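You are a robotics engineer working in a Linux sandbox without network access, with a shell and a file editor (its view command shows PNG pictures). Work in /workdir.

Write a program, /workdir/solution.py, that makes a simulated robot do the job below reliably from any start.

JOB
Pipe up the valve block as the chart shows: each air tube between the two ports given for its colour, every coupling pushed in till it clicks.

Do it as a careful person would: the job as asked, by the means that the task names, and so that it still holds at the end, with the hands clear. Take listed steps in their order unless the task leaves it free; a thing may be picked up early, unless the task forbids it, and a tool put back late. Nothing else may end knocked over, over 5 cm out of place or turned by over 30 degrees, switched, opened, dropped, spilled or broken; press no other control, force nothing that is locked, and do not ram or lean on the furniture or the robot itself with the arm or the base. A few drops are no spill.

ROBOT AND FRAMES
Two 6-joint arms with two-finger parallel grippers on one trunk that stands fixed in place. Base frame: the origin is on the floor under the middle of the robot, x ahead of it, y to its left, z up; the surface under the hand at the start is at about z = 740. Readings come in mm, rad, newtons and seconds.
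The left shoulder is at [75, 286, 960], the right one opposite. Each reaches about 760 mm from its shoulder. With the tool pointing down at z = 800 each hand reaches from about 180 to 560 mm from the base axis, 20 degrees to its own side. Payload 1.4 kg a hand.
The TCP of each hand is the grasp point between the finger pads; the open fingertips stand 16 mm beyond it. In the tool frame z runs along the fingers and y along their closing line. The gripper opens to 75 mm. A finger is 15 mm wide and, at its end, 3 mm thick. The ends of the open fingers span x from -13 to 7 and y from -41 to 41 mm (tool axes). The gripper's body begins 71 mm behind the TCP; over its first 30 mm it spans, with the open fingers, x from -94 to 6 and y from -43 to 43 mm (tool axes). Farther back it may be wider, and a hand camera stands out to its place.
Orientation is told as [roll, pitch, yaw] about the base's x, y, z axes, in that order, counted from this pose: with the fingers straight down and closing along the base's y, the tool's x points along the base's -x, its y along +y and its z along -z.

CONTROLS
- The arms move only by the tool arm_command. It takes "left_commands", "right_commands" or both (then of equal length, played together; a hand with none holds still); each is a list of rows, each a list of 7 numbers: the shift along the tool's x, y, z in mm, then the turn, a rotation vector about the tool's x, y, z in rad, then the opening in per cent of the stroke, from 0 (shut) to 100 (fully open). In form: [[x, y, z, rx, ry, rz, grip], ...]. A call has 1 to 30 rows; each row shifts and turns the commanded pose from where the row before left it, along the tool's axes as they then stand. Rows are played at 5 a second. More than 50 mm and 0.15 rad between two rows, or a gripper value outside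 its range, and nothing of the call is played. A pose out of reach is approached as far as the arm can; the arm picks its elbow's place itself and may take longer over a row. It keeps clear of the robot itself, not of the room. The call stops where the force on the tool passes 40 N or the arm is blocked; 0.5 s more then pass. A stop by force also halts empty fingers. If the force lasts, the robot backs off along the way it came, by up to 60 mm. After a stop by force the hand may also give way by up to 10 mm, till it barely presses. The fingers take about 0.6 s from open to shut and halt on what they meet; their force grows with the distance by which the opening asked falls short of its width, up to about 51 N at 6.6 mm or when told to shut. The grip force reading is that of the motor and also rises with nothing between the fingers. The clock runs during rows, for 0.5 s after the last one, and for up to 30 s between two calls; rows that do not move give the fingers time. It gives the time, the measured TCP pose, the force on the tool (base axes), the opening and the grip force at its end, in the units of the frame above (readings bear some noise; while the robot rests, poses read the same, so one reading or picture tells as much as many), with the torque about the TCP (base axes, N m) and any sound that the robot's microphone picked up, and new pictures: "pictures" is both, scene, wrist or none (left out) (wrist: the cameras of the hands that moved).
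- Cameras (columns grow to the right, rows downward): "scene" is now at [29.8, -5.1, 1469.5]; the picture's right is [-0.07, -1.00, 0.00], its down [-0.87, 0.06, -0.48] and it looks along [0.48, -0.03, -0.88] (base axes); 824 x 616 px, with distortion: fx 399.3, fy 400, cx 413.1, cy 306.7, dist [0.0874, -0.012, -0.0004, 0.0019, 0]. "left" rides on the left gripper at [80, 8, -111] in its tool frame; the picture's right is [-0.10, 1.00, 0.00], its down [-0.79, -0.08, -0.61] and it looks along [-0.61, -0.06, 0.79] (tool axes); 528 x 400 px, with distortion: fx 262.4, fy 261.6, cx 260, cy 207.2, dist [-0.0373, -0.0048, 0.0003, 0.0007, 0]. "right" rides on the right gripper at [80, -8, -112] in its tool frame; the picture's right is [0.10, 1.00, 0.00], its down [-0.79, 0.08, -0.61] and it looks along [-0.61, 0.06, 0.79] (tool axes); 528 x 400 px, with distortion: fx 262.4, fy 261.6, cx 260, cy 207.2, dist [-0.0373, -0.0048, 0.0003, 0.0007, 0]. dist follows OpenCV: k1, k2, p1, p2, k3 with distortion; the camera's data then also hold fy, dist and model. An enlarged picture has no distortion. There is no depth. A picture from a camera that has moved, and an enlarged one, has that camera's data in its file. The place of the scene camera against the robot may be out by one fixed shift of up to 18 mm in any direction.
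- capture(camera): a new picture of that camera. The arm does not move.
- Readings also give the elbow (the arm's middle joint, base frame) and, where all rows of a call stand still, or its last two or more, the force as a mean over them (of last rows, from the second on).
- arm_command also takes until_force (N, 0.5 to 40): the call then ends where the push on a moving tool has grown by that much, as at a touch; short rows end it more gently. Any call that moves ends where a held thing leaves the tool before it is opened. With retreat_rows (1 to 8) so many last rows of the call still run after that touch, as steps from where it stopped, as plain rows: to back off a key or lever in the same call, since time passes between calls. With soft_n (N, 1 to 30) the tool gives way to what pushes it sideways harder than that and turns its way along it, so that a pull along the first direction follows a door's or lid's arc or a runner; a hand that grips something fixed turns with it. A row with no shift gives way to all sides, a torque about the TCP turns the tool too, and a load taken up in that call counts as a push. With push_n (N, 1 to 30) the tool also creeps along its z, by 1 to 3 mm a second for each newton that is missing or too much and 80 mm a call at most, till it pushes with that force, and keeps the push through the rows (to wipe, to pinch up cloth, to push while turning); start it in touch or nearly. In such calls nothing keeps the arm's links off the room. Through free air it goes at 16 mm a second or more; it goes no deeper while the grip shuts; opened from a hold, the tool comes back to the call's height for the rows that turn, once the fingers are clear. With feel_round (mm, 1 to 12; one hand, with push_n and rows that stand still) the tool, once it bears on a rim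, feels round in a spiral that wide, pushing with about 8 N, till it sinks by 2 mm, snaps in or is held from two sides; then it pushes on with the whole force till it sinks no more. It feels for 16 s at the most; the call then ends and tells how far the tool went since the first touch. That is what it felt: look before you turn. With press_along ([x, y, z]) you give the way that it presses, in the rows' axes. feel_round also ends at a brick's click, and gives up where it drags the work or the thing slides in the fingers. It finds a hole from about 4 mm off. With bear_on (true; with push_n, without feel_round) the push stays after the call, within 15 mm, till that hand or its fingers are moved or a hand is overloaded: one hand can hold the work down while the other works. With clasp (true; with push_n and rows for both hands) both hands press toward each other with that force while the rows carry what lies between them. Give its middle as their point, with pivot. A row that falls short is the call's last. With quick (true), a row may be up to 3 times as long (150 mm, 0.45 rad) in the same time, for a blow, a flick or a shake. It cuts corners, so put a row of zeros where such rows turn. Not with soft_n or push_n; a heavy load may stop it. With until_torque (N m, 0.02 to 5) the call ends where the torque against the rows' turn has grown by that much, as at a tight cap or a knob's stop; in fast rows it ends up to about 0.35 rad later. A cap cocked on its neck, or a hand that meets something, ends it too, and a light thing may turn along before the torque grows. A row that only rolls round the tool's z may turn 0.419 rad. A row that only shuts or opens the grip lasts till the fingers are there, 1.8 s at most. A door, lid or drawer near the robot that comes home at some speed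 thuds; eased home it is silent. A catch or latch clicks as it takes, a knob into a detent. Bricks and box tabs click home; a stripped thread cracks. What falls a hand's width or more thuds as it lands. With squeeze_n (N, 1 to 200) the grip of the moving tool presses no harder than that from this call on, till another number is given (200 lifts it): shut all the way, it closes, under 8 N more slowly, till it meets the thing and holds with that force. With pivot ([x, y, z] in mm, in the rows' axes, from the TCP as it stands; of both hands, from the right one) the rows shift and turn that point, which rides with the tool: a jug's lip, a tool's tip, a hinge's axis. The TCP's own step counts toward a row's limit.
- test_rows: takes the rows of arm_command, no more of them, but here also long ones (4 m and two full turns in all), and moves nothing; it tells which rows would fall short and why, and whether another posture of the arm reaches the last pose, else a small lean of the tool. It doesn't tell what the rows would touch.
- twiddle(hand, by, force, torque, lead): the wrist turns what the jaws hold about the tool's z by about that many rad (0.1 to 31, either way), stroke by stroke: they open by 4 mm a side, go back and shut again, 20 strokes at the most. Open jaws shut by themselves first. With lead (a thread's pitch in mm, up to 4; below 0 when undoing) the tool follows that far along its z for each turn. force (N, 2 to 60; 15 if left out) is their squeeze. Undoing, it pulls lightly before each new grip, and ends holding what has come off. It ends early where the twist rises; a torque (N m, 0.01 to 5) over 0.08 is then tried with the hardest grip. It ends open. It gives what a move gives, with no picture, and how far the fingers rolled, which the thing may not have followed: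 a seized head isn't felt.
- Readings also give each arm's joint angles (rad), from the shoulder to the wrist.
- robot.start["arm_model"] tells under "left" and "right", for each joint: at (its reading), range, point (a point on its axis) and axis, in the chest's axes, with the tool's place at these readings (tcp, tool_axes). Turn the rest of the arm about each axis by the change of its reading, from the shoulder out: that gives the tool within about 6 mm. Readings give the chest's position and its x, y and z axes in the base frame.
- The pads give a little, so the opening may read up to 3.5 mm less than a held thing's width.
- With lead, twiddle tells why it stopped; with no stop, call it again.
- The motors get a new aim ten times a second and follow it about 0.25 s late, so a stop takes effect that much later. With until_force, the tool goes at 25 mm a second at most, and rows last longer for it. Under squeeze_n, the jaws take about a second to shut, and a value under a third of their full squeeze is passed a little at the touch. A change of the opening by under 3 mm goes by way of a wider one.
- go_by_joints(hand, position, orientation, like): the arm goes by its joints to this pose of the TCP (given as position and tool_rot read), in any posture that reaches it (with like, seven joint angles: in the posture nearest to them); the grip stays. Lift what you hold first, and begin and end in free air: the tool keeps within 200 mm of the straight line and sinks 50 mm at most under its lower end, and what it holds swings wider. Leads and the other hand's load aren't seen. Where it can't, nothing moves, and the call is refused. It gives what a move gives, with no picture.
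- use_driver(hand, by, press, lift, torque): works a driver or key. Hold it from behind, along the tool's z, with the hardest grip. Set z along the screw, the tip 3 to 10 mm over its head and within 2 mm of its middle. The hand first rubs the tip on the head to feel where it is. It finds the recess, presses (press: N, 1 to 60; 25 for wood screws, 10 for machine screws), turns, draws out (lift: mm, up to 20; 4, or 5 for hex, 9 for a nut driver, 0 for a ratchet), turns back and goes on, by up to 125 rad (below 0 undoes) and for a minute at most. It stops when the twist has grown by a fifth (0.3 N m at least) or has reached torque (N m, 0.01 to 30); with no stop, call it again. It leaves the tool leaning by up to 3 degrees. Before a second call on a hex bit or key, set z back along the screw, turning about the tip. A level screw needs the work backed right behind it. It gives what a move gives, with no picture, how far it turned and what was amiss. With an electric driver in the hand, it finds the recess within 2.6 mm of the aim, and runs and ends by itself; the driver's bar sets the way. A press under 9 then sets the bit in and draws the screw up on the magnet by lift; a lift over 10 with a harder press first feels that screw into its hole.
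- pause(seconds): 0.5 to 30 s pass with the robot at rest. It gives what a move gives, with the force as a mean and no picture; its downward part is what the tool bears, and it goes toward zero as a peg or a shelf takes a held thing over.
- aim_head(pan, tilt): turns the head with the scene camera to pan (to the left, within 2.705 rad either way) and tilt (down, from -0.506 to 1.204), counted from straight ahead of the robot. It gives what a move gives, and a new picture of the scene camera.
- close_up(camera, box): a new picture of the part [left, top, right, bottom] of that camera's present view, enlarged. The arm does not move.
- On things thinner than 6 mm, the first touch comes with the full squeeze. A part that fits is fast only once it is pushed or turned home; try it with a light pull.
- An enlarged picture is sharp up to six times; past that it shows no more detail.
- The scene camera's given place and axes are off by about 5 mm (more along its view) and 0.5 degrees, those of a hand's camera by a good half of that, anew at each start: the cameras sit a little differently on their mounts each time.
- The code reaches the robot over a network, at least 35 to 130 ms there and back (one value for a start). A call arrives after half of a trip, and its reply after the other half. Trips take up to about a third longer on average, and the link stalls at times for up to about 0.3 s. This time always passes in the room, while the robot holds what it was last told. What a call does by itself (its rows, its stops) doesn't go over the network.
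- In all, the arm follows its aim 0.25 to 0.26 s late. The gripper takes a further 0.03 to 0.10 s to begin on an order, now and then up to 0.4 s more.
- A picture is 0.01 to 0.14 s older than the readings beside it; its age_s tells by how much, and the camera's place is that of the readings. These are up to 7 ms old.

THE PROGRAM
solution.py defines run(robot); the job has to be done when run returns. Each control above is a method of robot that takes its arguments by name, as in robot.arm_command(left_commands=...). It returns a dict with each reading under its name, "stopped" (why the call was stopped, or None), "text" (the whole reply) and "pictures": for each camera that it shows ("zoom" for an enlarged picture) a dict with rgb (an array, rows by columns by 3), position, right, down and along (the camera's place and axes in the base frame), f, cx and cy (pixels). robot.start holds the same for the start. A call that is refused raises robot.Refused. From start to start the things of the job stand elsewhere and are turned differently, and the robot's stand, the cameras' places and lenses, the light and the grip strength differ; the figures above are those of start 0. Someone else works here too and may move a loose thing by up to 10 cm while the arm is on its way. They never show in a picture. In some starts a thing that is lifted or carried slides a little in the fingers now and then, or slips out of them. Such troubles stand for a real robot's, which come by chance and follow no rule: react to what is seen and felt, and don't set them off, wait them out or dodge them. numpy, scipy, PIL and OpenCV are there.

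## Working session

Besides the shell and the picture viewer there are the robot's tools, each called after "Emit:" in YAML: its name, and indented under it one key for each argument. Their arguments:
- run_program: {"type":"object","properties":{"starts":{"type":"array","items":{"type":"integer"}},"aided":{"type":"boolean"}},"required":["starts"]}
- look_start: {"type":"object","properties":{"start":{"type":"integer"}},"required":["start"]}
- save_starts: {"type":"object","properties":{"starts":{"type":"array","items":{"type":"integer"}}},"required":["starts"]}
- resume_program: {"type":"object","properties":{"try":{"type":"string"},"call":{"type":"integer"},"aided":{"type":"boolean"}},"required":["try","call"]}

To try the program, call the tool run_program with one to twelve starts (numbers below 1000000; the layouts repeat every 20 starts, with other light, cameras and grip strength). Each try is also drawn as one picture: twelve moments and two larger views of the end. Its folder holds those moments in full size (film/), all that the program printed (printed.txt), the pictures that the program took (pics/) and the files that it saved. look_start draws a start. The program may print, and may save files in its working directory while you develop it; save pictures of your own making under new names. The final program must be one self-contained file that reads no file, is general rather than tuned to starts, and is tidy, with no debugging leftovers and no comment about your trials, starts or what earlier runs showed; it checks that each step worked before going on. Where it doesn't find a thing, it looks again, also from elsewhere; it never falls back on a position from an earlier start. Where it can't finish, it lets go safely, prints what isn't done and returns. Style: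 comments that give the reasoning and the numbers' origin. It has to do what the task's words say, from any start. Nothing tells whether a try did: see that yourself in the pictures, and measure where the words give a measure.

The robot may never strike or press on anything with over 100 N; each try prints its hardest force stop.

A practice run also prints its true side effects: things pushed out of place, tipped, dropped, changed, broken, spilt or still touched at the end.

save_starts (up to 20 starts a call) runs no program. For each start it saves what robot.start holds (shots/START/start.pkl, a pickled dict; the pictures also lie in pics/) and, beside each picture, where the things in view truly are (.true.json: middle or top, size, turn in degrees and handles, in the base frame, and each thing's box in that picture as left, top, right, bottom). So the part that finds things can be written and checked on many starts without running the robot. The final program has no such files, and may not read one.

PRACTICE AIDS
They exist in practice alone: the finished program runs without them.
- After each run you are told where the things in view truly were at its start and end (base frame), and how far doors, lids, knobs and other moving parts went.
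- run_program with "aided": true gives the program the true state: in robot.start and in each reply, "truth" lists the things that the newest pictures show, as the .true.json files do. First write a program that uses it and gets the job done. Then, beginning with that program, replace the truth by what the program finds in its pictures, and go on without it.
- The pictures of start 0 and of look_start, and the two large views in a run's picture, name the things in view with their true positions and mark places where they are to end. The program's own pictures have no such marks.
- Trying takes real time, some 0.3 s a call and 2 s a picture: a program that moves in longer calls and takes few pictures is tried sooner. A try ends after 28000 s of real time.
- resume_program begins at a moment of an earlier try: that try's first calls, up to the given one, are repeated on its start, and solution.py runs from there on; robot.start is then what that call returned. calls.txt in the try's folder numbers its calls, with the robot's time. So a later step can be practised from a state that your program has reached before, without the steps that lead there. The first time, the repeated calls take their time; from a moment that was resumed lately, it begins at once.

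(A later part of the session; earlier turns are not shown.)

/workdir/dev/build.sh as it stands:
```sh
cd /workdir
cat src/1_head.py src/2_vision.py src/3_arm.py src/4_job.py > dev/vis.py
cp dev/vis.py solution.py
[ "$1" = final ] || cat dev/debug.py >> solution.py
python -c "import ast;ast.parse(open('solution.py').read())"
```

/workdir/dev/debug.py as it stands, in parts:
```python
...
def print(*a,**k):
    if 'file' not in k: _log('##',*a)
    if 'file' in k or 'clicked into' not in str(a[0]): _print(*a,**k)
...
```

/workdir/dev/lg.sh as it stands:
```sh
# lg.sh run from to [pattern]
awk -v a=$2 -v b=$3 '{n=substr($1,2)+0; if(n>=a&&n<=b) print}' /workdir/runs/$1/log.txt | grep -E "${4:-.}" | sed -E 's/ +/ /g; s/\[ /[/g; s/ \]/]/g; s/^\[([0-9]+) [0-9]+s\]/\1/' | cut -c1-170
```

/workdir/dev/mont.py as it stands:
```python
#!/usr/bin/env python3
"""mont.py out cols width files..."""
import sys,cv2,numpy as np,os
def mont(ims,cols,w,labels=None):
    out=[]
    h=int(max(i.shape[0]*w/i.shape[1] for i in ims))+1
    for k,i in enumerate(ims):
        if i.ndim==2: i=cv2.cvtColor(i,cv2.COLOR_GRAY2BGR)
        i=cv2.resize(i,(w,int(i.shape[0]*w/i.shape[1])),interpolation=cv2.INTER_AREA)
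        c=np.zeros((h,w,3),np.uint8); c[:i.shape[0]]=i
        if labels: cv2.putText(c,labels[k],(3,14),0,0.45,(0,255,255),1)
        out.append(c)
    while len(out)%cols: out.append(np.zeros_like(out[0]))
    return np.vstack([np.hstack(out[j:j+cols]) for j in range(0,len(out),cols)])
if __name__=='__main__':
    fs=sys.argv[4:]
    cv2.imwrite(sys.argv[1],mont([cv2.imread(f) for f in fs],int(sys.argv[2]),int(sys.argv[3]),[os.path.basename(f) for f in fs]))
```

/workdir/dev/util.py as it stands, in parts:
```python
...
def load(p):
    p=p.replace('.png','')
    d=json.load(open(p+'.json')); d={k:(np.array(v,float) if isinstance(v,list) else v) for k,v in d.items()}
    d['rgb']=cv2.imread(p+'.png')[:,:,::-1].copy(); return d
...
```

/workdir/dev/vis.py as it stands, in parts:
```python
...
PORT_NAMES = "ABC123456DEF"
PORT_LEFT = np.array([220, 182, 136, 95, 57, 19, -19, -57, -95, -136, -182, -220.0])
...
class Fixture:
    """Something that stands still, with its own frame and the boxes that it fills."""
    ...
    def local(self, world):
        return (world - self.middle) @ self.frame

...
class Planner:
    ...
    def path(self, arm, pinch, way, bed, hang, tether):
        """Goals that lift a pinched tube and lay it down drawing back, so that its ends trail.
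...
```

Emit:
run_program:
  starts: [10,3,1]

```text
start 10: the program ran to its end; ended at 1356 s after 1082 calls; force stops 0; side effects: none; picture: runs/024_start10/film.png
truly, at the start (base frame, mm): blue air tube middle [479.0, 356.0, 744.0]; blue coupling middle [426.0, 282.0, 747.0], turned 156.0 degrees; blue coupling middle [471.0, 261.0, 747.0], turned 156.0 degrees; black air tube middle [591.0, 481.0, 743.0]; black coupling middle [527.0, 412.0, 747.0], turned 153.0 degrees; black coupling middle [572.0, 390.0, 747.0], turned 153.0 degrees; yellow air tube middle [481.0, -337.0, 743.0]; yellow coupling middle [428.0, -259.0, 747.0], turned 19.0 degrees; yellow coupling middle [476.0, -243.0, 747.0], turned 19.0 degrees; green air tube middle [414.0, 502.0, 743.0]; green coupling middle [403.0, 408.0, 747.0], turned -171.0 degrees; green coupling middle [452.0, 416.0, 747.0], turned -171.0 degrees; red air tube middle [327.0, -325.0, 743.0]; red coupling middle [337.0, -232.0, 747.0], turned -21.0 degrees; red coupling middle [383.0, -250.0, 747.0], turned -21.0 degrees; orange air tube middle [582.0, -338.0, 743.0]
truly, at the end (base frame, mm): blue air tube middle [293.0, 427.0, 761.0]; blue coupling middle [282.0, 362.0, 747.0], turned -48.0 degrees; blue coupling middle [369.0, 387.0, 747.0], turned -123.0 degrees; black air tube middle [611.0, 477.0, 743.0]; black coupling middle [523.0, 397.0, 747.0], turned 141.0 degrees; black coupling middle [614.0, 407.0, 747.0], turned 139.0 degrees; yellow air tube middle [440.0, 2.0, 799.0]; yellow coupling middle [472.0, 73.0, 782.0], turned 91.0 degrees; yellow coupling middle [391.0, -43.0, 747.0], turned -100.0 degrees; green air tube middle [391.0, 112.0, 771.0]; green coupling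 middle [473.0, 35.0, 782.0], turned -90.0 degrees; green coupling middle [473.0, 190.0, 782.0], turned -91.0 degrees; red air tube middle [473.0, -25.0, 798.0]; red coupling middle [403.0, 9.0, 752.0], turned -87.0 degrees; red coupling middle [415.0, -12.0, 747.0], turned -123.0 degrees; orange air tube middle [327.0, -191.0, 749.0]
green: the tube is not in the fingers
green: the tube is not in the fingers
yellow: the tube is not in the fingers
yellow: the tube is not in the fingers
yellow: the tube is not in the fingers
yellow: the tube is not in the fingers
yellow: the tube is not in the fingers
yellow: the tube is not in the fingers
blue: the tube is not where it was seen
blue: the tube is not where it was seen
blue: the tube is not in the fingers
blue: the tube is not in the fingers
blue: the tube is not in the fingers
blue: the tube is not in the fingers
orange: the tube is not in the fingers
orange: the tube is not in the fingers
orange: the tube is not in the fingers
orange: the tube is not in the fingers
orange: the tube is not in the fingers
orange: the tube is not in the fingers
black: the tube is not in the fingers
black: the tube is not in the fingers
black: the tube is not where it was seen
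black: the tube is not where it was seen
black: the tube is not in the fingers
black: the tube is not in the fingers
red: the tube is not in the fingers
red: no loose end is seen that a hand can take
yellow: the tube is not in the fingers
yellow: the tube is not in the fingers
blue: the tube is not in the fingers
blue: the tube is not in the fingers
blue: the tube is not in the fingers
blue: the tube is not in the fingers
blue: the tube is not in the fingers
orange: the tube is not in the fingers
orange: the tube is not in the fingers
orange: the tube is not in the fingers
orange: the tube is not in the fingers
orange: the tube is not in the fingers
black: the tube is not in the fingers
black: the tube is not in the fingers
black: the tube is not in the fingers
black: the tube is not where it was seen
black: the tube is not in the fingers
black: the tube is not in the fingers
red: no loose end is seen that a hand can take
Not done: the black tube is not in port A.
Not done: the black tube is not in port 2.
Not done: the blue tube is not in port B.
Not done: the blue tube is not in port 1.
Not done: the yellow tube is not in port D.
Not done: the red tube is not in port 5.
Not done: the red tube is not in port F.
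Not done: the orange tube is not in port 6.
Not done: the orange tube is not in port E.
plugged 3 cpu 113

start 3: the program ran to its end; ended at 1254 s after 995 calls; force stops 0; side effects: none; picture: runs/024_start3/film.png
truly, at the start (base frame, mm): blue air tube middle [402.0, 244.0, 743.0]; blue coupling middle [328.0, 186.0, 747.0], turned 143.0 degrees; blue coupling middle [368.0, 156.0, 747.0], turned 143.0 degrees; black air tube middle [569.0, 298.0, 743.0]; black coupling middle [518.0, 219.0, 747.0], turned 163.0 degrees; black coupling middle [566.0, 204.0, 747.0], turned 163.0 degrees; yellow air tube middle [404.0, -338.0, 743.0]; yellow coupling middle [375.0, -247.0, 747.0], turned -32.0 degrees; yellow coupling middle [418.0, -273.0, 747.0], turned -32.0 degrees; green air tube middle [370.0, 339.0, 743.0]; green coupling middle [295.0, 283.0, 747.0], turned 142.0 degrees; green coupling middle [335.0, 253.0, 747.0], turned 142.0 degrees; red air tube middle [379.0, -463.0, 743.0]; red coupling middle [345.0, -375.0, 747.0], turned 6.0 degrees; red coupling middle [394.0, -370.0, 747.0], turned 7.0 degrees; orange air tube middle [653.0, -343.0, 743.0]
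truly, at the end (base frame, mm): blue air tube middle [391.0, 101.0, 759.0]; blue coupling middle [473.0, 136.0, 782.0], turned 89.0 degrees; blue coupling middle [471.0, 49.0, 781.0], turned 90.0 degrees; black air tube middle [527.0, 221.0, 748.0]; black coupling middle [423.0, 184.0, 747.0], turned -76.0 degrees; black coupling middle [456.0, 262.0, 747.0], turned -89.0 degrees; yellow air tube middle [399.0, -124.0, 765.0]; yellow coupling middle [473.0, -27.0, 782.0], turned -90.0 degrees; yellow coupling middle [472.0, -182.0, 782.0], turned -90.0 degrees; green air tube middle [396.0, 60.0, 751.0]; green coupling middle [367.0, 12.0, 747.0], turned -67.0 degrees; green coupling middle [473.0, 90.0, 781.0], turned 91.0 degrees; red air tube middle [392.0, -184.0, 767.0]; red coupling middle [473.0, -103.0, 782.0], turned -90.0 degrees; red coupling middle [473.0, -266.0, 782.0], turned -89.0 degrees; orange air tube middle [660.0, -309.0, 743.0]
green: the tube is not in the fingers
green: the tube is not in the fingers
green: the tube is not in the fingers
green: the tube is not in the fingers
yellow: the coupling did not click into port D
orange: the tube is not in the fingers
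orange: the tube is not in the fingers
orange: the tube is not in the fingers
orange: the tube is not in the fingers
orange: the tube is not in the fingers
orange: the tube is not in the fingers
black: the tube is not in the fingers
black: the tube is not in the fingers
black: the tube is not where it was seen
black: the tube is not where it was seen
black: the tube is not where it was seen
black: the tube is not where it was seen
green: the coupling did not click into port C
green: the coupling is not where it was seen
green: the coupling is not where it was seen
green: the coupling is not where it was seen
green: the tube is not in the fingers
orange: the tube is not in the fingers
orange: the tube is not in the fingers
orange: the tube is not in the fingers
orange: the tube is not in the fingers
orange: the tube is not in the fingers
orange: the tube is not in the fingers
black: the tube is not where it was seen
black: the tube is not where it was seen
black: the tube is not where it was seen
black: the tube is not where it was seen
black: the tube is not where it was seen
black: the tube is not where it was seen
Not done: the black tube is not in port A.
Not done: the black tube is not in port 2.
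Not done: the green tube is not in port 4.
Not done: the orange tube is not in port 6.
Not done: the orange tube is not in port E.
plugged 7 cpu 102

start 1: the program ran to its end; ended at 1599 s after 1291 calls; force stops 0; side effects: none; picture: runs/024_start1/film.png
truly, at the start (base frame, mm): blue air tube middle [449.0, 384.0, 743.0]; blue coupling middle [438.0, 290.0, 747.0], turned -172.0 degrees; blue coupling middle [487.0, 298.0, 747.0], turned -172.0 degrees; black air tube middle [625.0, 369.0, 743.0]; black coupling middle [625.0, 275.0, 747.0], turned -164.0 degrees; black coupling middle [673.0, 289.0, 747.0], turned -164.0 degrees; yellow air tube middle [461.0, -430.0, 743.0]; yellow coupling middle [431.0, -340.0, 747.0], turned 3.0 degrees; yellow coupling middle [481.0, -338.0, 747.0], turned 3.0 degrees; green air tube middle [382.0, 263.0, 743.0]; green coupling middle [374.0, 169.0, 747.0], turned -169.0 degrees; green coupling middle [423.0, 179.0, 747.0], turned -169.0 degrees; red air tube middle [324.0, -298.0, 743.0]; red coupling middle [323.0, -204.0, 747.0], turned -14.0 degrees; red coupling middle [372.0, -217.0, 747.0], turned -14.0 degrees; orange air tube middle [605.0, -384.0, 743.0]
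truly, at the end (base frame, mm): blue air tube middle [385.0, 142.0, 767.0]; blue coupling middle [473.0, 99.0, 782.0], turned -90.0 degrees; blue coupling middle [473.0, 186.0, 782.0], turned -91.0 degrees; black air tube middle [633.0, 343.0, 743.0]; black coupling middle [617.0, 250.0, 747.0], turned -170.0 degrees; black coupling middle [677.0, 258.0, 747.0], turned -173.0 degrees; yellow air tube middle [452.0, 87.0, 746.0]; yellow coupling middle [422.0, -10.0, 747.0], turned -6.0 degrees; yellow coupling middle [455.0, 7.0, 747.0], turned -20.0 degrees; green air tube middle [340.0, 337.0, 743.0]; green coupling middle [344.0, 235.0, 747.0], turned -158.0 degrees; green coupling middle [406.0, 276.0, 747.0], turned -157.0 degrees; red air tube middle [324.0, -316.0, 743.0]; red coupling middle [312.0, -221.0, 747.0], turned -19.0 degrees; red coupling middle [374.0, -237.0, 747.0], turned 0.0 degrees; orange air tube middle [620.0, -369.0, 744.0]
the fingers
blue: the tube is not in the fingers
blue: the tube is not in the fingers
orange: the tube is not in the fingers
orange: the tube is not in the fingers
orange: the tube is not in the fingers
orange: the tube is not in the fingers
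orange: the tube is not in the fingers
orange: the tube is not in the fingers
black: the tube is not in the fingers
black: the tube is not in the fingers
black: the tube is not in the fingers
black: the tube is not in the fingers
black: the tube is not in the fingers
black: the tube is not in the fingers
red: the tube is not in the fingers
red: the tube is not in the fingers
red: the tube is not in the fingers
red: the tube is not in the fingers
red: the tube is not in the fingers
red: the tube is not in the fingers
green: the tube is not in the fingers
green: the tube is not in the fingers
green: the tube is not in the fingers
green: the tube is not in the fingers
green: the tube is not in the fingers
green: the tube is not in the fingers
yellow: the tube is not in the fingers
yellow: the tube is not in the fingers
yellow: the tube is not in the fingers
yellow: the tube is not in the fingers
yellow: the tube is not in the fingers
yellow: the tube is not in the fingers
blue: the tube is not in the fingers
blue: the tube is not in the fingers
blue: the tube is not in the fingers
blue: the tube is not in the fingers
orange: the tube is not in the fingers
orange: the tube is not in the fingers
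orange: the tube is not in the fingers
orange: the tube is not in the fingers
orange: the tube is not in the fingers
orange: the tube is not in the fingers
black: the tube is not in the fingers
black: the tube is not in the fingers
black: the tube is not in the fingers
black: the tube is not in the fingers
black: the tube is not in the fingers
black: the tube is not in the fingers
red: the tube is not in the fingers
red: the tube is not in the fingers
red: the tube is not in the fingers
red: the tube is not in the fingers
red: the tube is not in the fingers
red: the tube is not in the fingers
Not done: the black tube is not in port A.
Not done: the black tube is not in port 2.
Not done: the green tube is not in port C.
Not done: the green tube is not in port 4.
Not done: the yellow tube is not in port 3.
Not done: the yellow tube is not in port D.
Not done: the red tube is not in port 5.
Not done: the red tube is not in port F.
Not done: the orange tube is not in port 6.
Not done: the orange tube is not in port E.
plugged 2 cpu 148
```

```bash
cd /workdir && cat > dev/gaps.py <<'E'
from util import *
import re
for run in sys.argv[1:]:
  for d in glob.glob('runs/'+run):
    rec=pickle.load(open(d+'/rec.pkl','rb'));P={r[1]:r for r in rec if r[0]=='play'};print(d);k=0
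    L=open(d+'/log.txt').read().split('\n')
    for a,l in zip(L,L[1:]):
        if 'opening' in l and 'touch' in a and k<11:
            n=int(l[1:].split()[0]);k+=1
            print(n,a.split()[3],*l.split()[-2:],'|',*[f'{P[m][7]}@{P[m][8][0][2]-P[n][8][0][2]:.0f}' for m in range(n,n+4) if m in P and P[m][7]<20])
E
python dev/gaps.py '024*'
```

```text
runs/024_start10
49 -7.2 p0.3 r1 | 1.6@0
68 -7.8 p0.1 r1 | 2.0@0 2.0@30 1.8@264
87 -3.3 p0.2 r-0 | 2.5@0 2.5@32 2.4@253 2.4@30
189 -1.0 p-0.0 r0 | 1.9@0
206 -1.1 p0.1 r0 | 1.6@0
223 -0.6 p0.0 r0 | 1.8@0
241 -1.2 p0.1 r0 | 2.0@0 2.0@28 1.8@259
259 -0.7 p-0.0 r0 | 2.0@0 1.9@30
277 -1.3 p-0.1 r0 | 1.9@0
312 -4.2 p0.8 r0 | 1.9@0
331 -5.1 p0.8 r0 | 1.8@0
runs/024_start3
49 -2.6 p0.3 r-0 | 1.8@0
66 -2.6 p-0.1 r-0 | 1.8@0
83 -2.6 p0.3 r-0 | 2.2@0 2.2@31 2.2@268
104 -1.4 p-0.1 r2 | 0.0@0
121 1.3 p-0.8 r-0 | 1.8@0
137 -0.3 p1.8 r-3 | 2.5@0 2.2@32 2.2@260 2.2@25
158 -0.5 p-0.1 r0 | 2.2@0 2.2@31 2.2@269
335 -5.5 p0.6 r0 | 2.2@0 2.2@35 2.2@260 2.2@34
428 -3.9 p28.3 r-2 | 1.1@0
445 -3.8 p27.7 r-3 | 1.8@0
461 -4.2 p42.5 r-3 | 1.1@0
runs/024_start1
47 -1.2 p-0.3 r0 | 1.9@0
64 -1.1 p-0.1 r0 | 1.8@0
81 -0.9 p-0.3 r0 | 1.9@0
98 -0.8 p-0.2 r1 | 1.8@0
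115 -0.8 p-0.1 r1 | 1.9@0
132 -0.8 p-0.6 r1 | 1.9@0
150 -0.6 p0.2 r0 | 1.8@0
167 -0.8 p0.0 r0 | 1.6@0
183 -4.1 p42.3 r0 | 1.3@0
199 -1.8 p13.1 r-3 | 2.2@0 2.2@28 1.9@260
216 2.1 p42.1 r3 | 1.3@0
```

```bash
cd /workdir && cat > solution.py <<'E'
def run(robot):
    s='left' if robot.start['left_position'][2]<850 else 'right'
    def cmd(rows): return robot.arm_command(**{s+'_commands':rows})
    for o in (6,4,3,2.5,2,1.5,1,0.5,0.1,0):
        r=cmd([[0,0,0,0,0,0,o/0.75]]*4);print(o,r[s+'_finger_gap'],r[s+'_gripper_force'],r[s+'_position'][2],end=' | ')
        if o in (6,2,0): robot.close_up(camera=s,box=[220,140,308,207])
    r=cmd([[0,0,-10,0,0,0,0]]*5);print(r[s+'_finger_gap']);robot.close_up(camera=s,box=[220,140,308,207])
E
```

```text
(no output)
```

Emit:
resume_program:
  try: "024_start1"
  call: 46

```text
start 1: the program ran to its end; ended at 63 s after 15 calls; force stops 0; side effects: air green tube is still touched; picture: runs/025_start1/film.png
truly, at the start (base frame, mm): blue air tube middle [449.0, 384.0, 743.0]; blue coupling middle [438.0, 290.0, 747.0], turned -172.0 degrees; blue coupling middle [487.0, 298.0, 747.0], turned -172.0 degrees; black air tube middle [625.0, 369.0, 743.0]; black coupling middle [625.0, 275.0, 747.0], turned -164.0 degrees; black coupling middle [673.0, 289.0, 747.0], turned -164.0 degrees; yellow air tube middle [461.0, -430.0, 743.0]; yellow coupling middle [431.0, -340.0, 747.0], turned 3.0 degrees; yellow coupling middle [481.0, -338.0, 747.0], turned 3.0 degrees; green air tube middle [382.0, 263.0, 743.0]; green coupling middle [374.0, 169.0, 747.0], turned -169.0 degrees; green coupling middle [423.0, 179.0, 747.0], turned -169.0 degrees; red air tube middle [324.0, -298.0, 743.0]; red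 coupling middle [323.0, -204.0, 747.0], turned -14.0 degrees; red coupling middle [372.0, -217.0, 747.0], turned -14.0 degrees; orange air tube middle [605.0, -384.0, 743.0]
truly, at the end (base frame, mm): blue air tube middle [449.0, 384.0, 743.0]; blue coupling middle [438.0, 290.0, 747.0], turned -172.0 degrees; blue coupling middle [487.0, 298.0, 747.0], turned -172.0 degrees; black air tube middle [625.0, 369.0, 743.0]; black coupling middle [625.0, 275.0, 747.0], turned -164.0 degrees; black coupling middle [673.0, 289.0, 747.0], turned -164.0 degrees; yellow air tube middle [461.0, -430.0, 743.0]; yellow coupling middle [431.0, -340.0, 747.0], turned 3.0 degrees; yellow coupling middle [481.0, -338.0, 747.0], turned 3.0 degrees; green air tube middle [381.0, 276.0, 768.0]; green coupling middle [371.0, 182.0, 748.0], turned -167.0 degrees; green coupling middle [422.0, 197.0, 749.0], turned -174.0 degrees; red air tube middle [324.0, -298.0, 743.0]; red coupling middle [323.0, -204.0, 747.0], turned -14.0 degrees; red coupling middle [372.0, -217.0, 747.0], turned -14.0 degrees; orange air tube middle [605.0, -384.0, 743.0]
6 6.5 2.9 755.1 | 4 4.5 0.1 755.2 | 3 3.6 9.3 755.1 | 2.5 3.6 8.4 755.1 | 2 3.4 9.5 756.7 | 1.5 1.9 59.7 756.6 | 1 1.9 60.0 756.6 | 0.5 1.9 60.3 756.6 | 0.1 1.9 60.5 756.6 | 0 1.9 59.6 756.6 | 1.9
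```

Emit:
resume_program:
  try: "024_start1"
  call: 182

```text
start 1: the program ran to its end; ended at 220 s after 15 calls; force stops 0; side effects: air yellow tube is still touched; picture: runs/026_start1/film.png
truly, at the start (base frame, mm): blue air tube middle [449.0, 384.0, 743.0]; blue coupling middle [438.0, 290.0, 747.0], turned -172.0 degrees; blue coupling middle [487.0, 298.0, 747.0], turned -172.0 degrees; black air tube middle [625.0, 369.0, 743.0]; black coupling middle [625.0, 275.0, 747.0], turned -164.0 degrees; black coupling middle [673.0, 289.0, 747.0], turned -164.0 degrees; yellow air tube middle [461.0, -430.0, 743.0]; yellow coupling middle [431.0, -340.0, 747.0], turned 3.0 degrees; yellow coupling middle [481.0, -338.0, 747.0], turned 3.0 degrees; green air tube middle [382.0, 263.0, 743.0]; green coupling middle [374.0, 169.0, 747.0], turned -169.0 degrees; green coupling middle [423.0, 179.0, 747.0], turned -169.0 degrees; red air tube middle [324.0, -298.0, 743.0]; red coupling middle [323.0, -204.0, 747.0], turned -14.0 degrees; red coupling middle [372.0, -217.0, 747.0], turned -14.0 degrees; orange air tube middle [605.0, -384.0, 743.0]
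truly, at the end (base frame, mm): blue air tube middle [449.0, 384.0, 743.0]; blue coupling middle [438.0, 290.0, 747.0], turned -172.0 degrees; blue coupling middle [487.0, 298.0, 747.0], turned -172.0 degrees; black air tube middle [625.0, 369.0, 743.0]; black coupling middle [625.0, 275.0, 747.0], turned -164.0 degrees; black coupling middle [673.0, 289.0, 747.0], turned -164.0 degrees; yellow air tube middle [437.0, -423.0, 758.0]; yellow coupling middle [415.0, -343.0, 748.0], turned -22.0 degrees; yellow coupling middle [484.0, -331.0, 747.0], turned -8.0 degrees; green air tube middle [370.0, 301.0, 743.0]; green coupling middle [369.0, 200.0, 747.0], turned -165.0 degrees; green coupling middle [420.0, 230.0, 747.0], turned -169.0 degrees; red air tube middle [324.0, -298.0, 743.0]; red coupling middle [323.0, -204.0, 747.0], turned -14.0 degrees; red coupling middle [372.0, -217.0, 747.0], turned -14.0 degrees; orange air tube middle [605.0, -384.0, 743.0]
6 5.2 1.1 749.6 | 4 3.9 1.3 749.4 | 3 3.6 4.7 749.9 | 2.5 3.4 5.0 750.2 | 2 3.6 5.3 750.5 | 1.5 3.1 13.8 750.6 | 1 1.3 59.9 750.6 | 0.5 1.2 60.1 750.6 | 0.1 1.1 59.7 750.6 | 0 1.1 60.1 750.6 | 1.1
```

```bash
cd /workdir && python - <<'E'
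import sys;sys.path.insert(0,'dev')
from util import *
cv2.imwrite('/tmp/a.png',mont([cv2.imread(f) for r in ('025','026') for f in sorted(glob.glob(f'runs/{r}_start1/pics/*zoom.png'))[-4:]],4,330))
E
for r in 024_start3; do sh dev/lg.sh $r 0 2000 '##' | grep -v "not in the fingers" | head -20; done
```

```text
223 ## yellow: the coupling did not click into port D
270 ## yellow: clicked into port 3
313 ## yellow: clicked into port D
373 ## blue: clicked into port 1
410 ## blue: clicked into port B
555 ## black: the tube is not where it was seen
560 ## black: the tube is not where it was seen
565 ## black: the tube is not where it was seen
570 ## black: the tube is not where it was seen
626 ## red: clicked into port 5
661 ## red: clicked into port F
726 ## green: the coupling did not click into port C
766 ## green: clicked into port C
776 ## green: the coupling is not where it was seen
785 ## green: the coupling is not where it was seen
794 ## green: the coupling is not where it was seen
968 ## black: the tube is not where it was seen
973 ## black: the tube is not where it was seen
978 ## black: the tube is not where it was seen
983 ## black: the tube is not where it was seen
```

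View /tmp/a.png

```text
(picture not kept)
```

```bash
cd /workdir && sh dev/build.sh && sh dev/lg.sh 024_start3 168 224 | cut -c1-140; sh dev/lg.sh 024_start3 690 727 'press|held|HEARD|##' | cut -c1-140
```

```text
170 sight [320.8 -218.5 750.2] h-99.4 p-1.0 r0 d [3.1 -1.7 3.2] [0.39, 0.88]
172 settle 2 [-0.6 -1.1 -1.] lag [7 4 4 -7 7 6]
173 sight [318.6 -219.3 750.1] h-99.5 p0.2 r0 d [1.1 -2. -0.1] [0.88, 0.87]
175 settle 2 [0.2 -0.5 -0.5] lag [5 4 8 -11 -2 5]
177 opening 0.0 12.2 [316.8 -219.3 749.9] h-99.7 p0.4 r-0
179 held [-1.3 0.2 -0.] yaw,pitch [-0.1 -0.] tip [-1.3 0.1 -0.1] [0.78] 12.2
181 ports ['[1.2 0.2 2.8]1.00', '[1.4 0.2 2.9]1.00', '[1.7 0.2 3.1]1.00', '[2.1 0.2 3.3]1.00', '[2.3 0.2 3.6]1.00']
181 learn left moved [-1.4 -0.1 -2.7] [0.3 0.3 -0.3] err [2.1 -6.9 -5.] [0.3 0.7 0.6]
184 settle 2 [-0.1 -1.3 -0.4] lag [5 4 -4 -3 1 1]
185 held [-1.4 0.2 -0.2] yaw,pitch [-0.1 0.2] tip [-1.4 0.1 -0.1] [0.82] 12.2
186 ports ['[1.3 1. -0.9]0.69', '[0.4 0.8 -0.8]0.49', '[0.5 0.7 -0.8]1.00']
186 learn left moved [-0.1 -0.9 0.6] [-0.1 -0.1 0.] err [1.5 -7.1 -4.7] [0.2 0.6 0.6]
187 settle 1 [-0.1 -0.8 0.4] lag [5 4 -4 -3 1 1]
188 held [-1.4 0.2 -0.1] yaw,pitch [-0.1 0.2] tip [-1.4 0.2 -0.] [0.84] 12.2
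189 ports ['[0.8 0.1 0.2]0.69', '[1.8 -0.2 0.1]0.57', '[0.4 -0.2 0.3]1.00']
189 learn left moved [-0.1 0. -0.4] [0. -0. 0.] err [1.3 -7. -5.2] [0.2 0.6 0.7]
195 settle 6 [-0.2 0.4 -0.4] lag [2 -8 -1 0 -2 2]
197 press 6 tip [2.8 0.6 5.4] h-0.1 p0.1 r-14 F [-3.2, -4.1, -0.1] 12.2
198 press 22 tip [1.1 0.7 0.3] h-1.0 p-1.7 r-13 F [0.2, -2.7, 0.2] 12.2
199 press -18.0 tip [-90.5 -14.1 -38.6] h-9.7 p-14.9 r-10 F [-0.6, 4.4, 1.4] 12.2
202 ports ['[-0.5 -1.6 0.6]1.00', '[-0.4 -1.7 0.5]1.00', '[-0.3 -1.9 0.5]1.00', '[0.2 -2.4 0.4]0.94', '[-0.7 -2.2 0.7]1.00']
202 learn left moved [1.2 1.4 -0.9] [0.1 0. 0.2] err [3. -6.3 -5.8] [0.4 0.6 0.8]
206 settle 3 [-0.3 -1.2 0.4] lag [3 6 -7 -3 0 0]
207 held [-0.9 0.1 -0.3] yaw,pitch [0.3 1.2] tip [-0.9 0.3 0.4] [0.84] 12.2
208 ports ['[0.8 0.9 -1.4]0.76', '[-1. 0.9 -1.2]0.39', '[0.7 0.6 -1.6]1.00']
208 learn left moved [-0. -0.7 1.3] [-0.1 -0. -0.] err [2.5 -6.4 -4.7] [0.3 0.6 0.8]
209 settle 1 [0.3 -0.2 -0.8] lag [3 6 -7 -3 0 0]
210 held [-1.2 0.2 -0.2] yaw,pitch [0.3 1.2] tip [-1.2 0.3 0.4] [0.83] 12.2
211 ports ['[1.8 0.7 -0.1]0.64', '[1.7 0.4 -0.1]0.65', '[1.2 0.4 0.]1.00']
211 learn left moved [-0.7 -0.5 -0.1] [0. -0. -0.] err [1.7 -6.9 -4.9] [0.3 0.5 0.8]
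218 settle 7 [0.4 -0.2 0.1] lag [3 -5 -7 2 2 0]
220 press 6 tip [3.7 -0.1 3.9] h0.1 p-0.0 r-14 F [-8.6, 1.2, 1.7] 12.2
221 press 26 tip [2.1 0.5 1.] h-0.5 p-1.3 r-13 F [2.3, -5.1, 1.7] 12.2
222 press -18.0 tip [-93.1 -12.8 -38.5] h-9.8 p-15.3 r-10 F [1.2, 2.8, 1.7] 12.2
223 ## yellow: the coupling did not click into port D
224 put down 12.2 [407.5 -122.3 757.1] h-0.1 p-0.1 r-1
693 held [-3.9 0.1 -1.] yaw,pitch [-0.7 -0.] tip [-3.9 -0.3 -1.] [0.61] 12.2
696 held [-5.2 0.2 -0.6] yaw,pitch [-1.1 -0.5] tip [-5.2 -0.4 -0.8] [0.68] 12.2
702 press 6 tip [7. -0.4 4.3] h0.6 p1.2 r-0 F [-6.8, -0.2, 1.3] 12.2
703 press 22 tip [5.3 -0.2 -0.3] h0.1 p-0.2 r-0 F [-0.7, 1.1, -0.6] 12.2
704 press -18.0 tip [-68.6 13.2 -41.7] h-3.5 p-15.7 r5 F [2.7, -1.0, 4.8] 12.2
711 held [-6. 0.2 -0.3] yaw,pitch [-1. -0.8] tip [-6.1 -0.3 -0.8] [0.68] 12.2
714 held [-6. 0.2 -0.3] yaw,pitch [-0.9 -1.] tip [-6. -0.3 -0.8] [0.62] 12.2
723 press 6 tip [7.4 -1.6 7.7] h0.1 p1.3 r-0 F [-4.9, -1.6, 1.1] 12.2
724 press 26 tip [5. -1.8 1.9] h-0.3 p-0.2 r0 F [-1.0, 0.0, 0.5] 12.2
725 press -18.0 tip [-70. 13.5 -41.9] h-3.8 p-15.6 r5 F [2.7, 0.8, 3.5] 12.2
726 ## green: the coupling did not click into port C
```

```bash
cd /workdir && python dev/ov.py c3 w500 024_start3 181 188 189 693 696 697
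```

```text
(no output)
```

View /tmp/a.png

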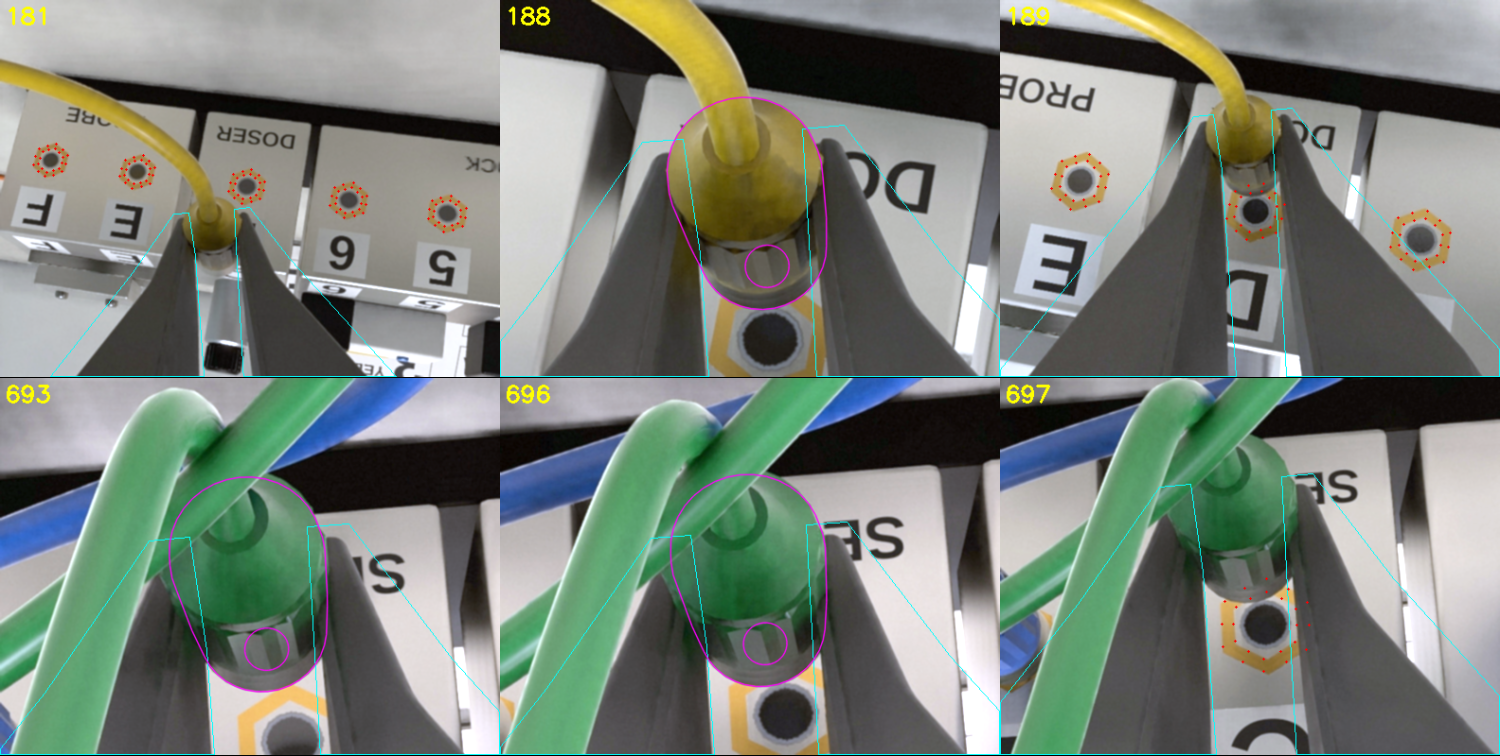

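```bash
cd /workdir && cat > dev/tips.py <<'E'
from util import *
import vis as S,re
np.set_printoptions(precision=1)
for run in sys.argv[1:]:
  for d in sorted(glob.glob('runs/'+run)):
    rec=pickle.load(open(d+'/rec.pkl','rb'));P={r[1]:r for r in rec if r[0]=='play'};print(d)
    B=S.Fixture(*rec[-1][2][0],());L=open(d+'/log.txt').read().split('\n')
    for l,nx in zip(L,L[1:]):
        if 'press 6 ' in l:
            n=int(l[1:].split()[0]);T=[B.local(P[m][8][0]+30*P[m][8][1]) for m in range(n-2,n+2) if m in P]
            k=np.abs(S.PORT_LEFT-T[0][1]).argmin()
            print(n,P[n][2][0],S.PORT_NAMES[k],'snap' if 'snap' in nx else 'MISS',*[re.sub(' +',' ',str(t-[0,S.PORT_LEFT[k],0])) for t in T],'q3 %.2f'%P[n][4][2],((P[n-1][3]-P[n-1][4])*1e3).round().astype(int))
E
python dev/tips.py '024*'; sh dev/lg.sh 024_start3 686 722 'ports|learn' | cut -c1-100
```

```text
runs/024_start1
948 l 1 snap [-5.3 0.1 0.2] [-0.1 -0.1 -0.1] [4.7 0.6 1.4] [ 8.6 -0.1 -0.4] q3 2.02 [ -8   2   2 -11 -10  -6]
982 l B snap [-4.8 0.3 0.2] [-0.3 0.6 0.4] [3.7 1. 1.8] [ 8.4 -1.6 0.9] q3 2.26 [-10  -1  -3  -7  -4  -7]
runs/024_start10
130 l 4 snap [-5.3 -0.1 0.5] [ 0.3 -0.4 3.2] [5.2 4.2 1.4] [9.7 1.1 0.1] q3 1.96 [ -7   7  -3 -10  -7  -6]
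168 l C snap [-4.6 0.5 0.1] [-0. 0.3 0.6] [5.5 2.2 2.4] [9.7 0.5 0.8] q3 2.37 [ -2   8  -1 -11   4  -1]
676 l 3 snap [-4.5 0.3 0.2] [-3.4 1.1 -0.2] [1.1 3.6 1.5] [4.8 0.9 0.6] q3 2.07 [ -7  -1  -8 -15   4  -3]
runs/024_start3
197 l D MISS [-5.2 0.4 -0.4] [-0.2 -0.4 4.5] [2.8 0.6 5.4] [1.1 0.7 0.3] q3 0.91 [  0  10 -20   5   2   1]
220 l D MISS [-4.6 -0.2 0.1] [ 0.6 -1.5 4.4] [ 3.7 -0.1 3.9] [2.1 0.5 1. ] q3 0.88 [  1   0   4 -15   7  -1]
267 r 3 snap [-5. 0.3 0.5] [-0.6 0.9 3.1] [ 3.7 -2. 2.1] [ 8.6 -0.2 0.5] q3 1.85 [ -5   7  -4 -12   0  -4]
310 l D snap [-5.1 0.5 -0.3] [-3.4 1. -0.3] [2.1 2.9 0.4] [4.3 1. 0.4] q3 0.94 [ -3  18 -21 -29  -3   6]
370 l 1 snap [-4.6 0. 0.4] [ 0.1 -1.6 4. ] [4.8 0.9 2. ] [ 9.2 -0.7 1.5] q3 1.88 [ 2  6 -7 -7  5 -2]
407 l B snap [-4.6 -0.1 0.1] [ 1.1 -0.5 2. ] [3.9 0.7 2.2] [ 8.5 -1.8 0.8] q3 2.14 [  2   0   1 -12   0  -5]
623 r 5 snap [-5.7 0.5 0. ] [0. 0.1 0.8] [ 5. -1.9 2.1] [8.8 0.4 1.1] q3 2.08 [  2   6  -7 -10   4  -4]
658 r F snap [-4.4 0.4 -0. ] [ 0.8 -0.1 0.1] [ 4.3 -1. 2. ] [8.6 0.2 0.4] q3 2.38 [ 6  3 -4 -6 13 -1]
702 l C MISS [-5.4 0.2 -0.4] [ 1.8 -0.5 1.8] [ 7. -0.4 4.3] [ 5.3 -0.2 -0.3] q3 2.01 [ 3  6  1 -6 10 -4]
723 l C MISS [-5.1 -0.5 -0.1] [ 1.8 -1.9 4.4] [ 7.4 -1.6 7.7] [ 5. -1.8 1.9] q3 2.02 [  1   6   5 -15   2 -11]
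763 r C snap [-5.5 0.1 -0.4] [ 0.5 -0.4 0.3] [ 6.2 -3. 1. ] [ 9.8 -0.5 0.1] q3 1.27 [  1  10  -3 -10   6  -6]
688 ports ['[0.2 -0.4 0.4]1.00', '[0.2 -0.4 0.5]0.64', '[0.2 -0.4 0.5]1.00']
688 learn left moved [-0.2 0.4 -0.4] [0. 0. -0.] err [1. -8.8 -0.6] [-0.3 0.7 0.7]
694 ports ['[0.5 0.3 -0.]0.64']
694 learn left moved [0. -0.3 -0.1] [0.1 -0. -0.] err [0.5 -8.9 -0.9] [-0.2 0.7 0.7]
697 ports ['[0.9 0.3 -0.4]0.47']
697 learn left moved [-0.1 -0.3 0.2] [0. 0. 0.] err [0.4 -9.2 -0.8] [-0.3 0.7 0.7]
707 ports ['[0.2 -1.8 0.7]1.00', '[1.9 -2. -0.2]0.90', '[-0.2 -2.2 0.6]1.00']
707 learn left moved [0.4 1.4 -0.7] [0. 0. 0.3] err [1.4 -8. -1.2] [-0.2 0.7 1.]
712 ports ['[-0.2 1.3 -0.8]0.43']
712 learn left moved [0.3 -1.2 0.8] [0. -0. -0.1] err [1.1 -8.9 -0.6] [-0.2 0.7 0.8]
715 ports ['[-0.5 0.3 0.8]0.46']
715 learn left moved [-0. -0.3 -0.6] [0. -0. 0.] err [1. -9.3 -1.4] [-0.2 0.7 0.8]
```

```bash
cd /workdir && python -c "import matplotlib" ; cat > /tmp/t.py <<'E'
import sys;sys.path.insert(0,'dev')
from util import *
W=250;rows=[]
for run,side in (('024_start3','left'),('024_start3','right'),('024_start10','left'),('024_start1','right')):
    P=[r for r in pickle.load(open(f'runs/{run}/rec.pkl','rb')) if r[0]=='play' and r[2]==side]
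    A=np.array([r[3] for r in P]);Q=np.array([r[4] for r in P]);z=np.array([r[8][0][2] for r in P])
    row=[]
    for j in range(6):
        im=np.full((W,W,3),255,'uint8')
        for g in range(-30,31,10): cv2.line(im,(0,W//2-g*4),(W,W//2-g*4),(200,200,200) if g else (0,0,0))
        cv2.line(im,(W//2,0),(W//2,W),(0,0,0));cv2.rectangle(im,(0,0),(W,W),0)
        for i in range(1,len(P)):
            if z[i]<760: continue
            d=(Q[i,j]-Q[i-1,j])*1e3
            cv2.circle(im,(int(W/2+np.arcsinh(d/1)*16),int(W/2-4e3*(A[i,j]-Q[i,j]))),1,(200,0,0),-1)
        row.append(im)
    rows.append(np.hstack(row))
cv2.imwrite('/tmp/a.png',np.vstack(rows))
E
python /tmp/t.py
```

```text
Traceback (most recent call last):
  File "<string>", line 1, in <module>
    import matplotlib
ModuleNotFoundError: No module named 'matplotlib'
```

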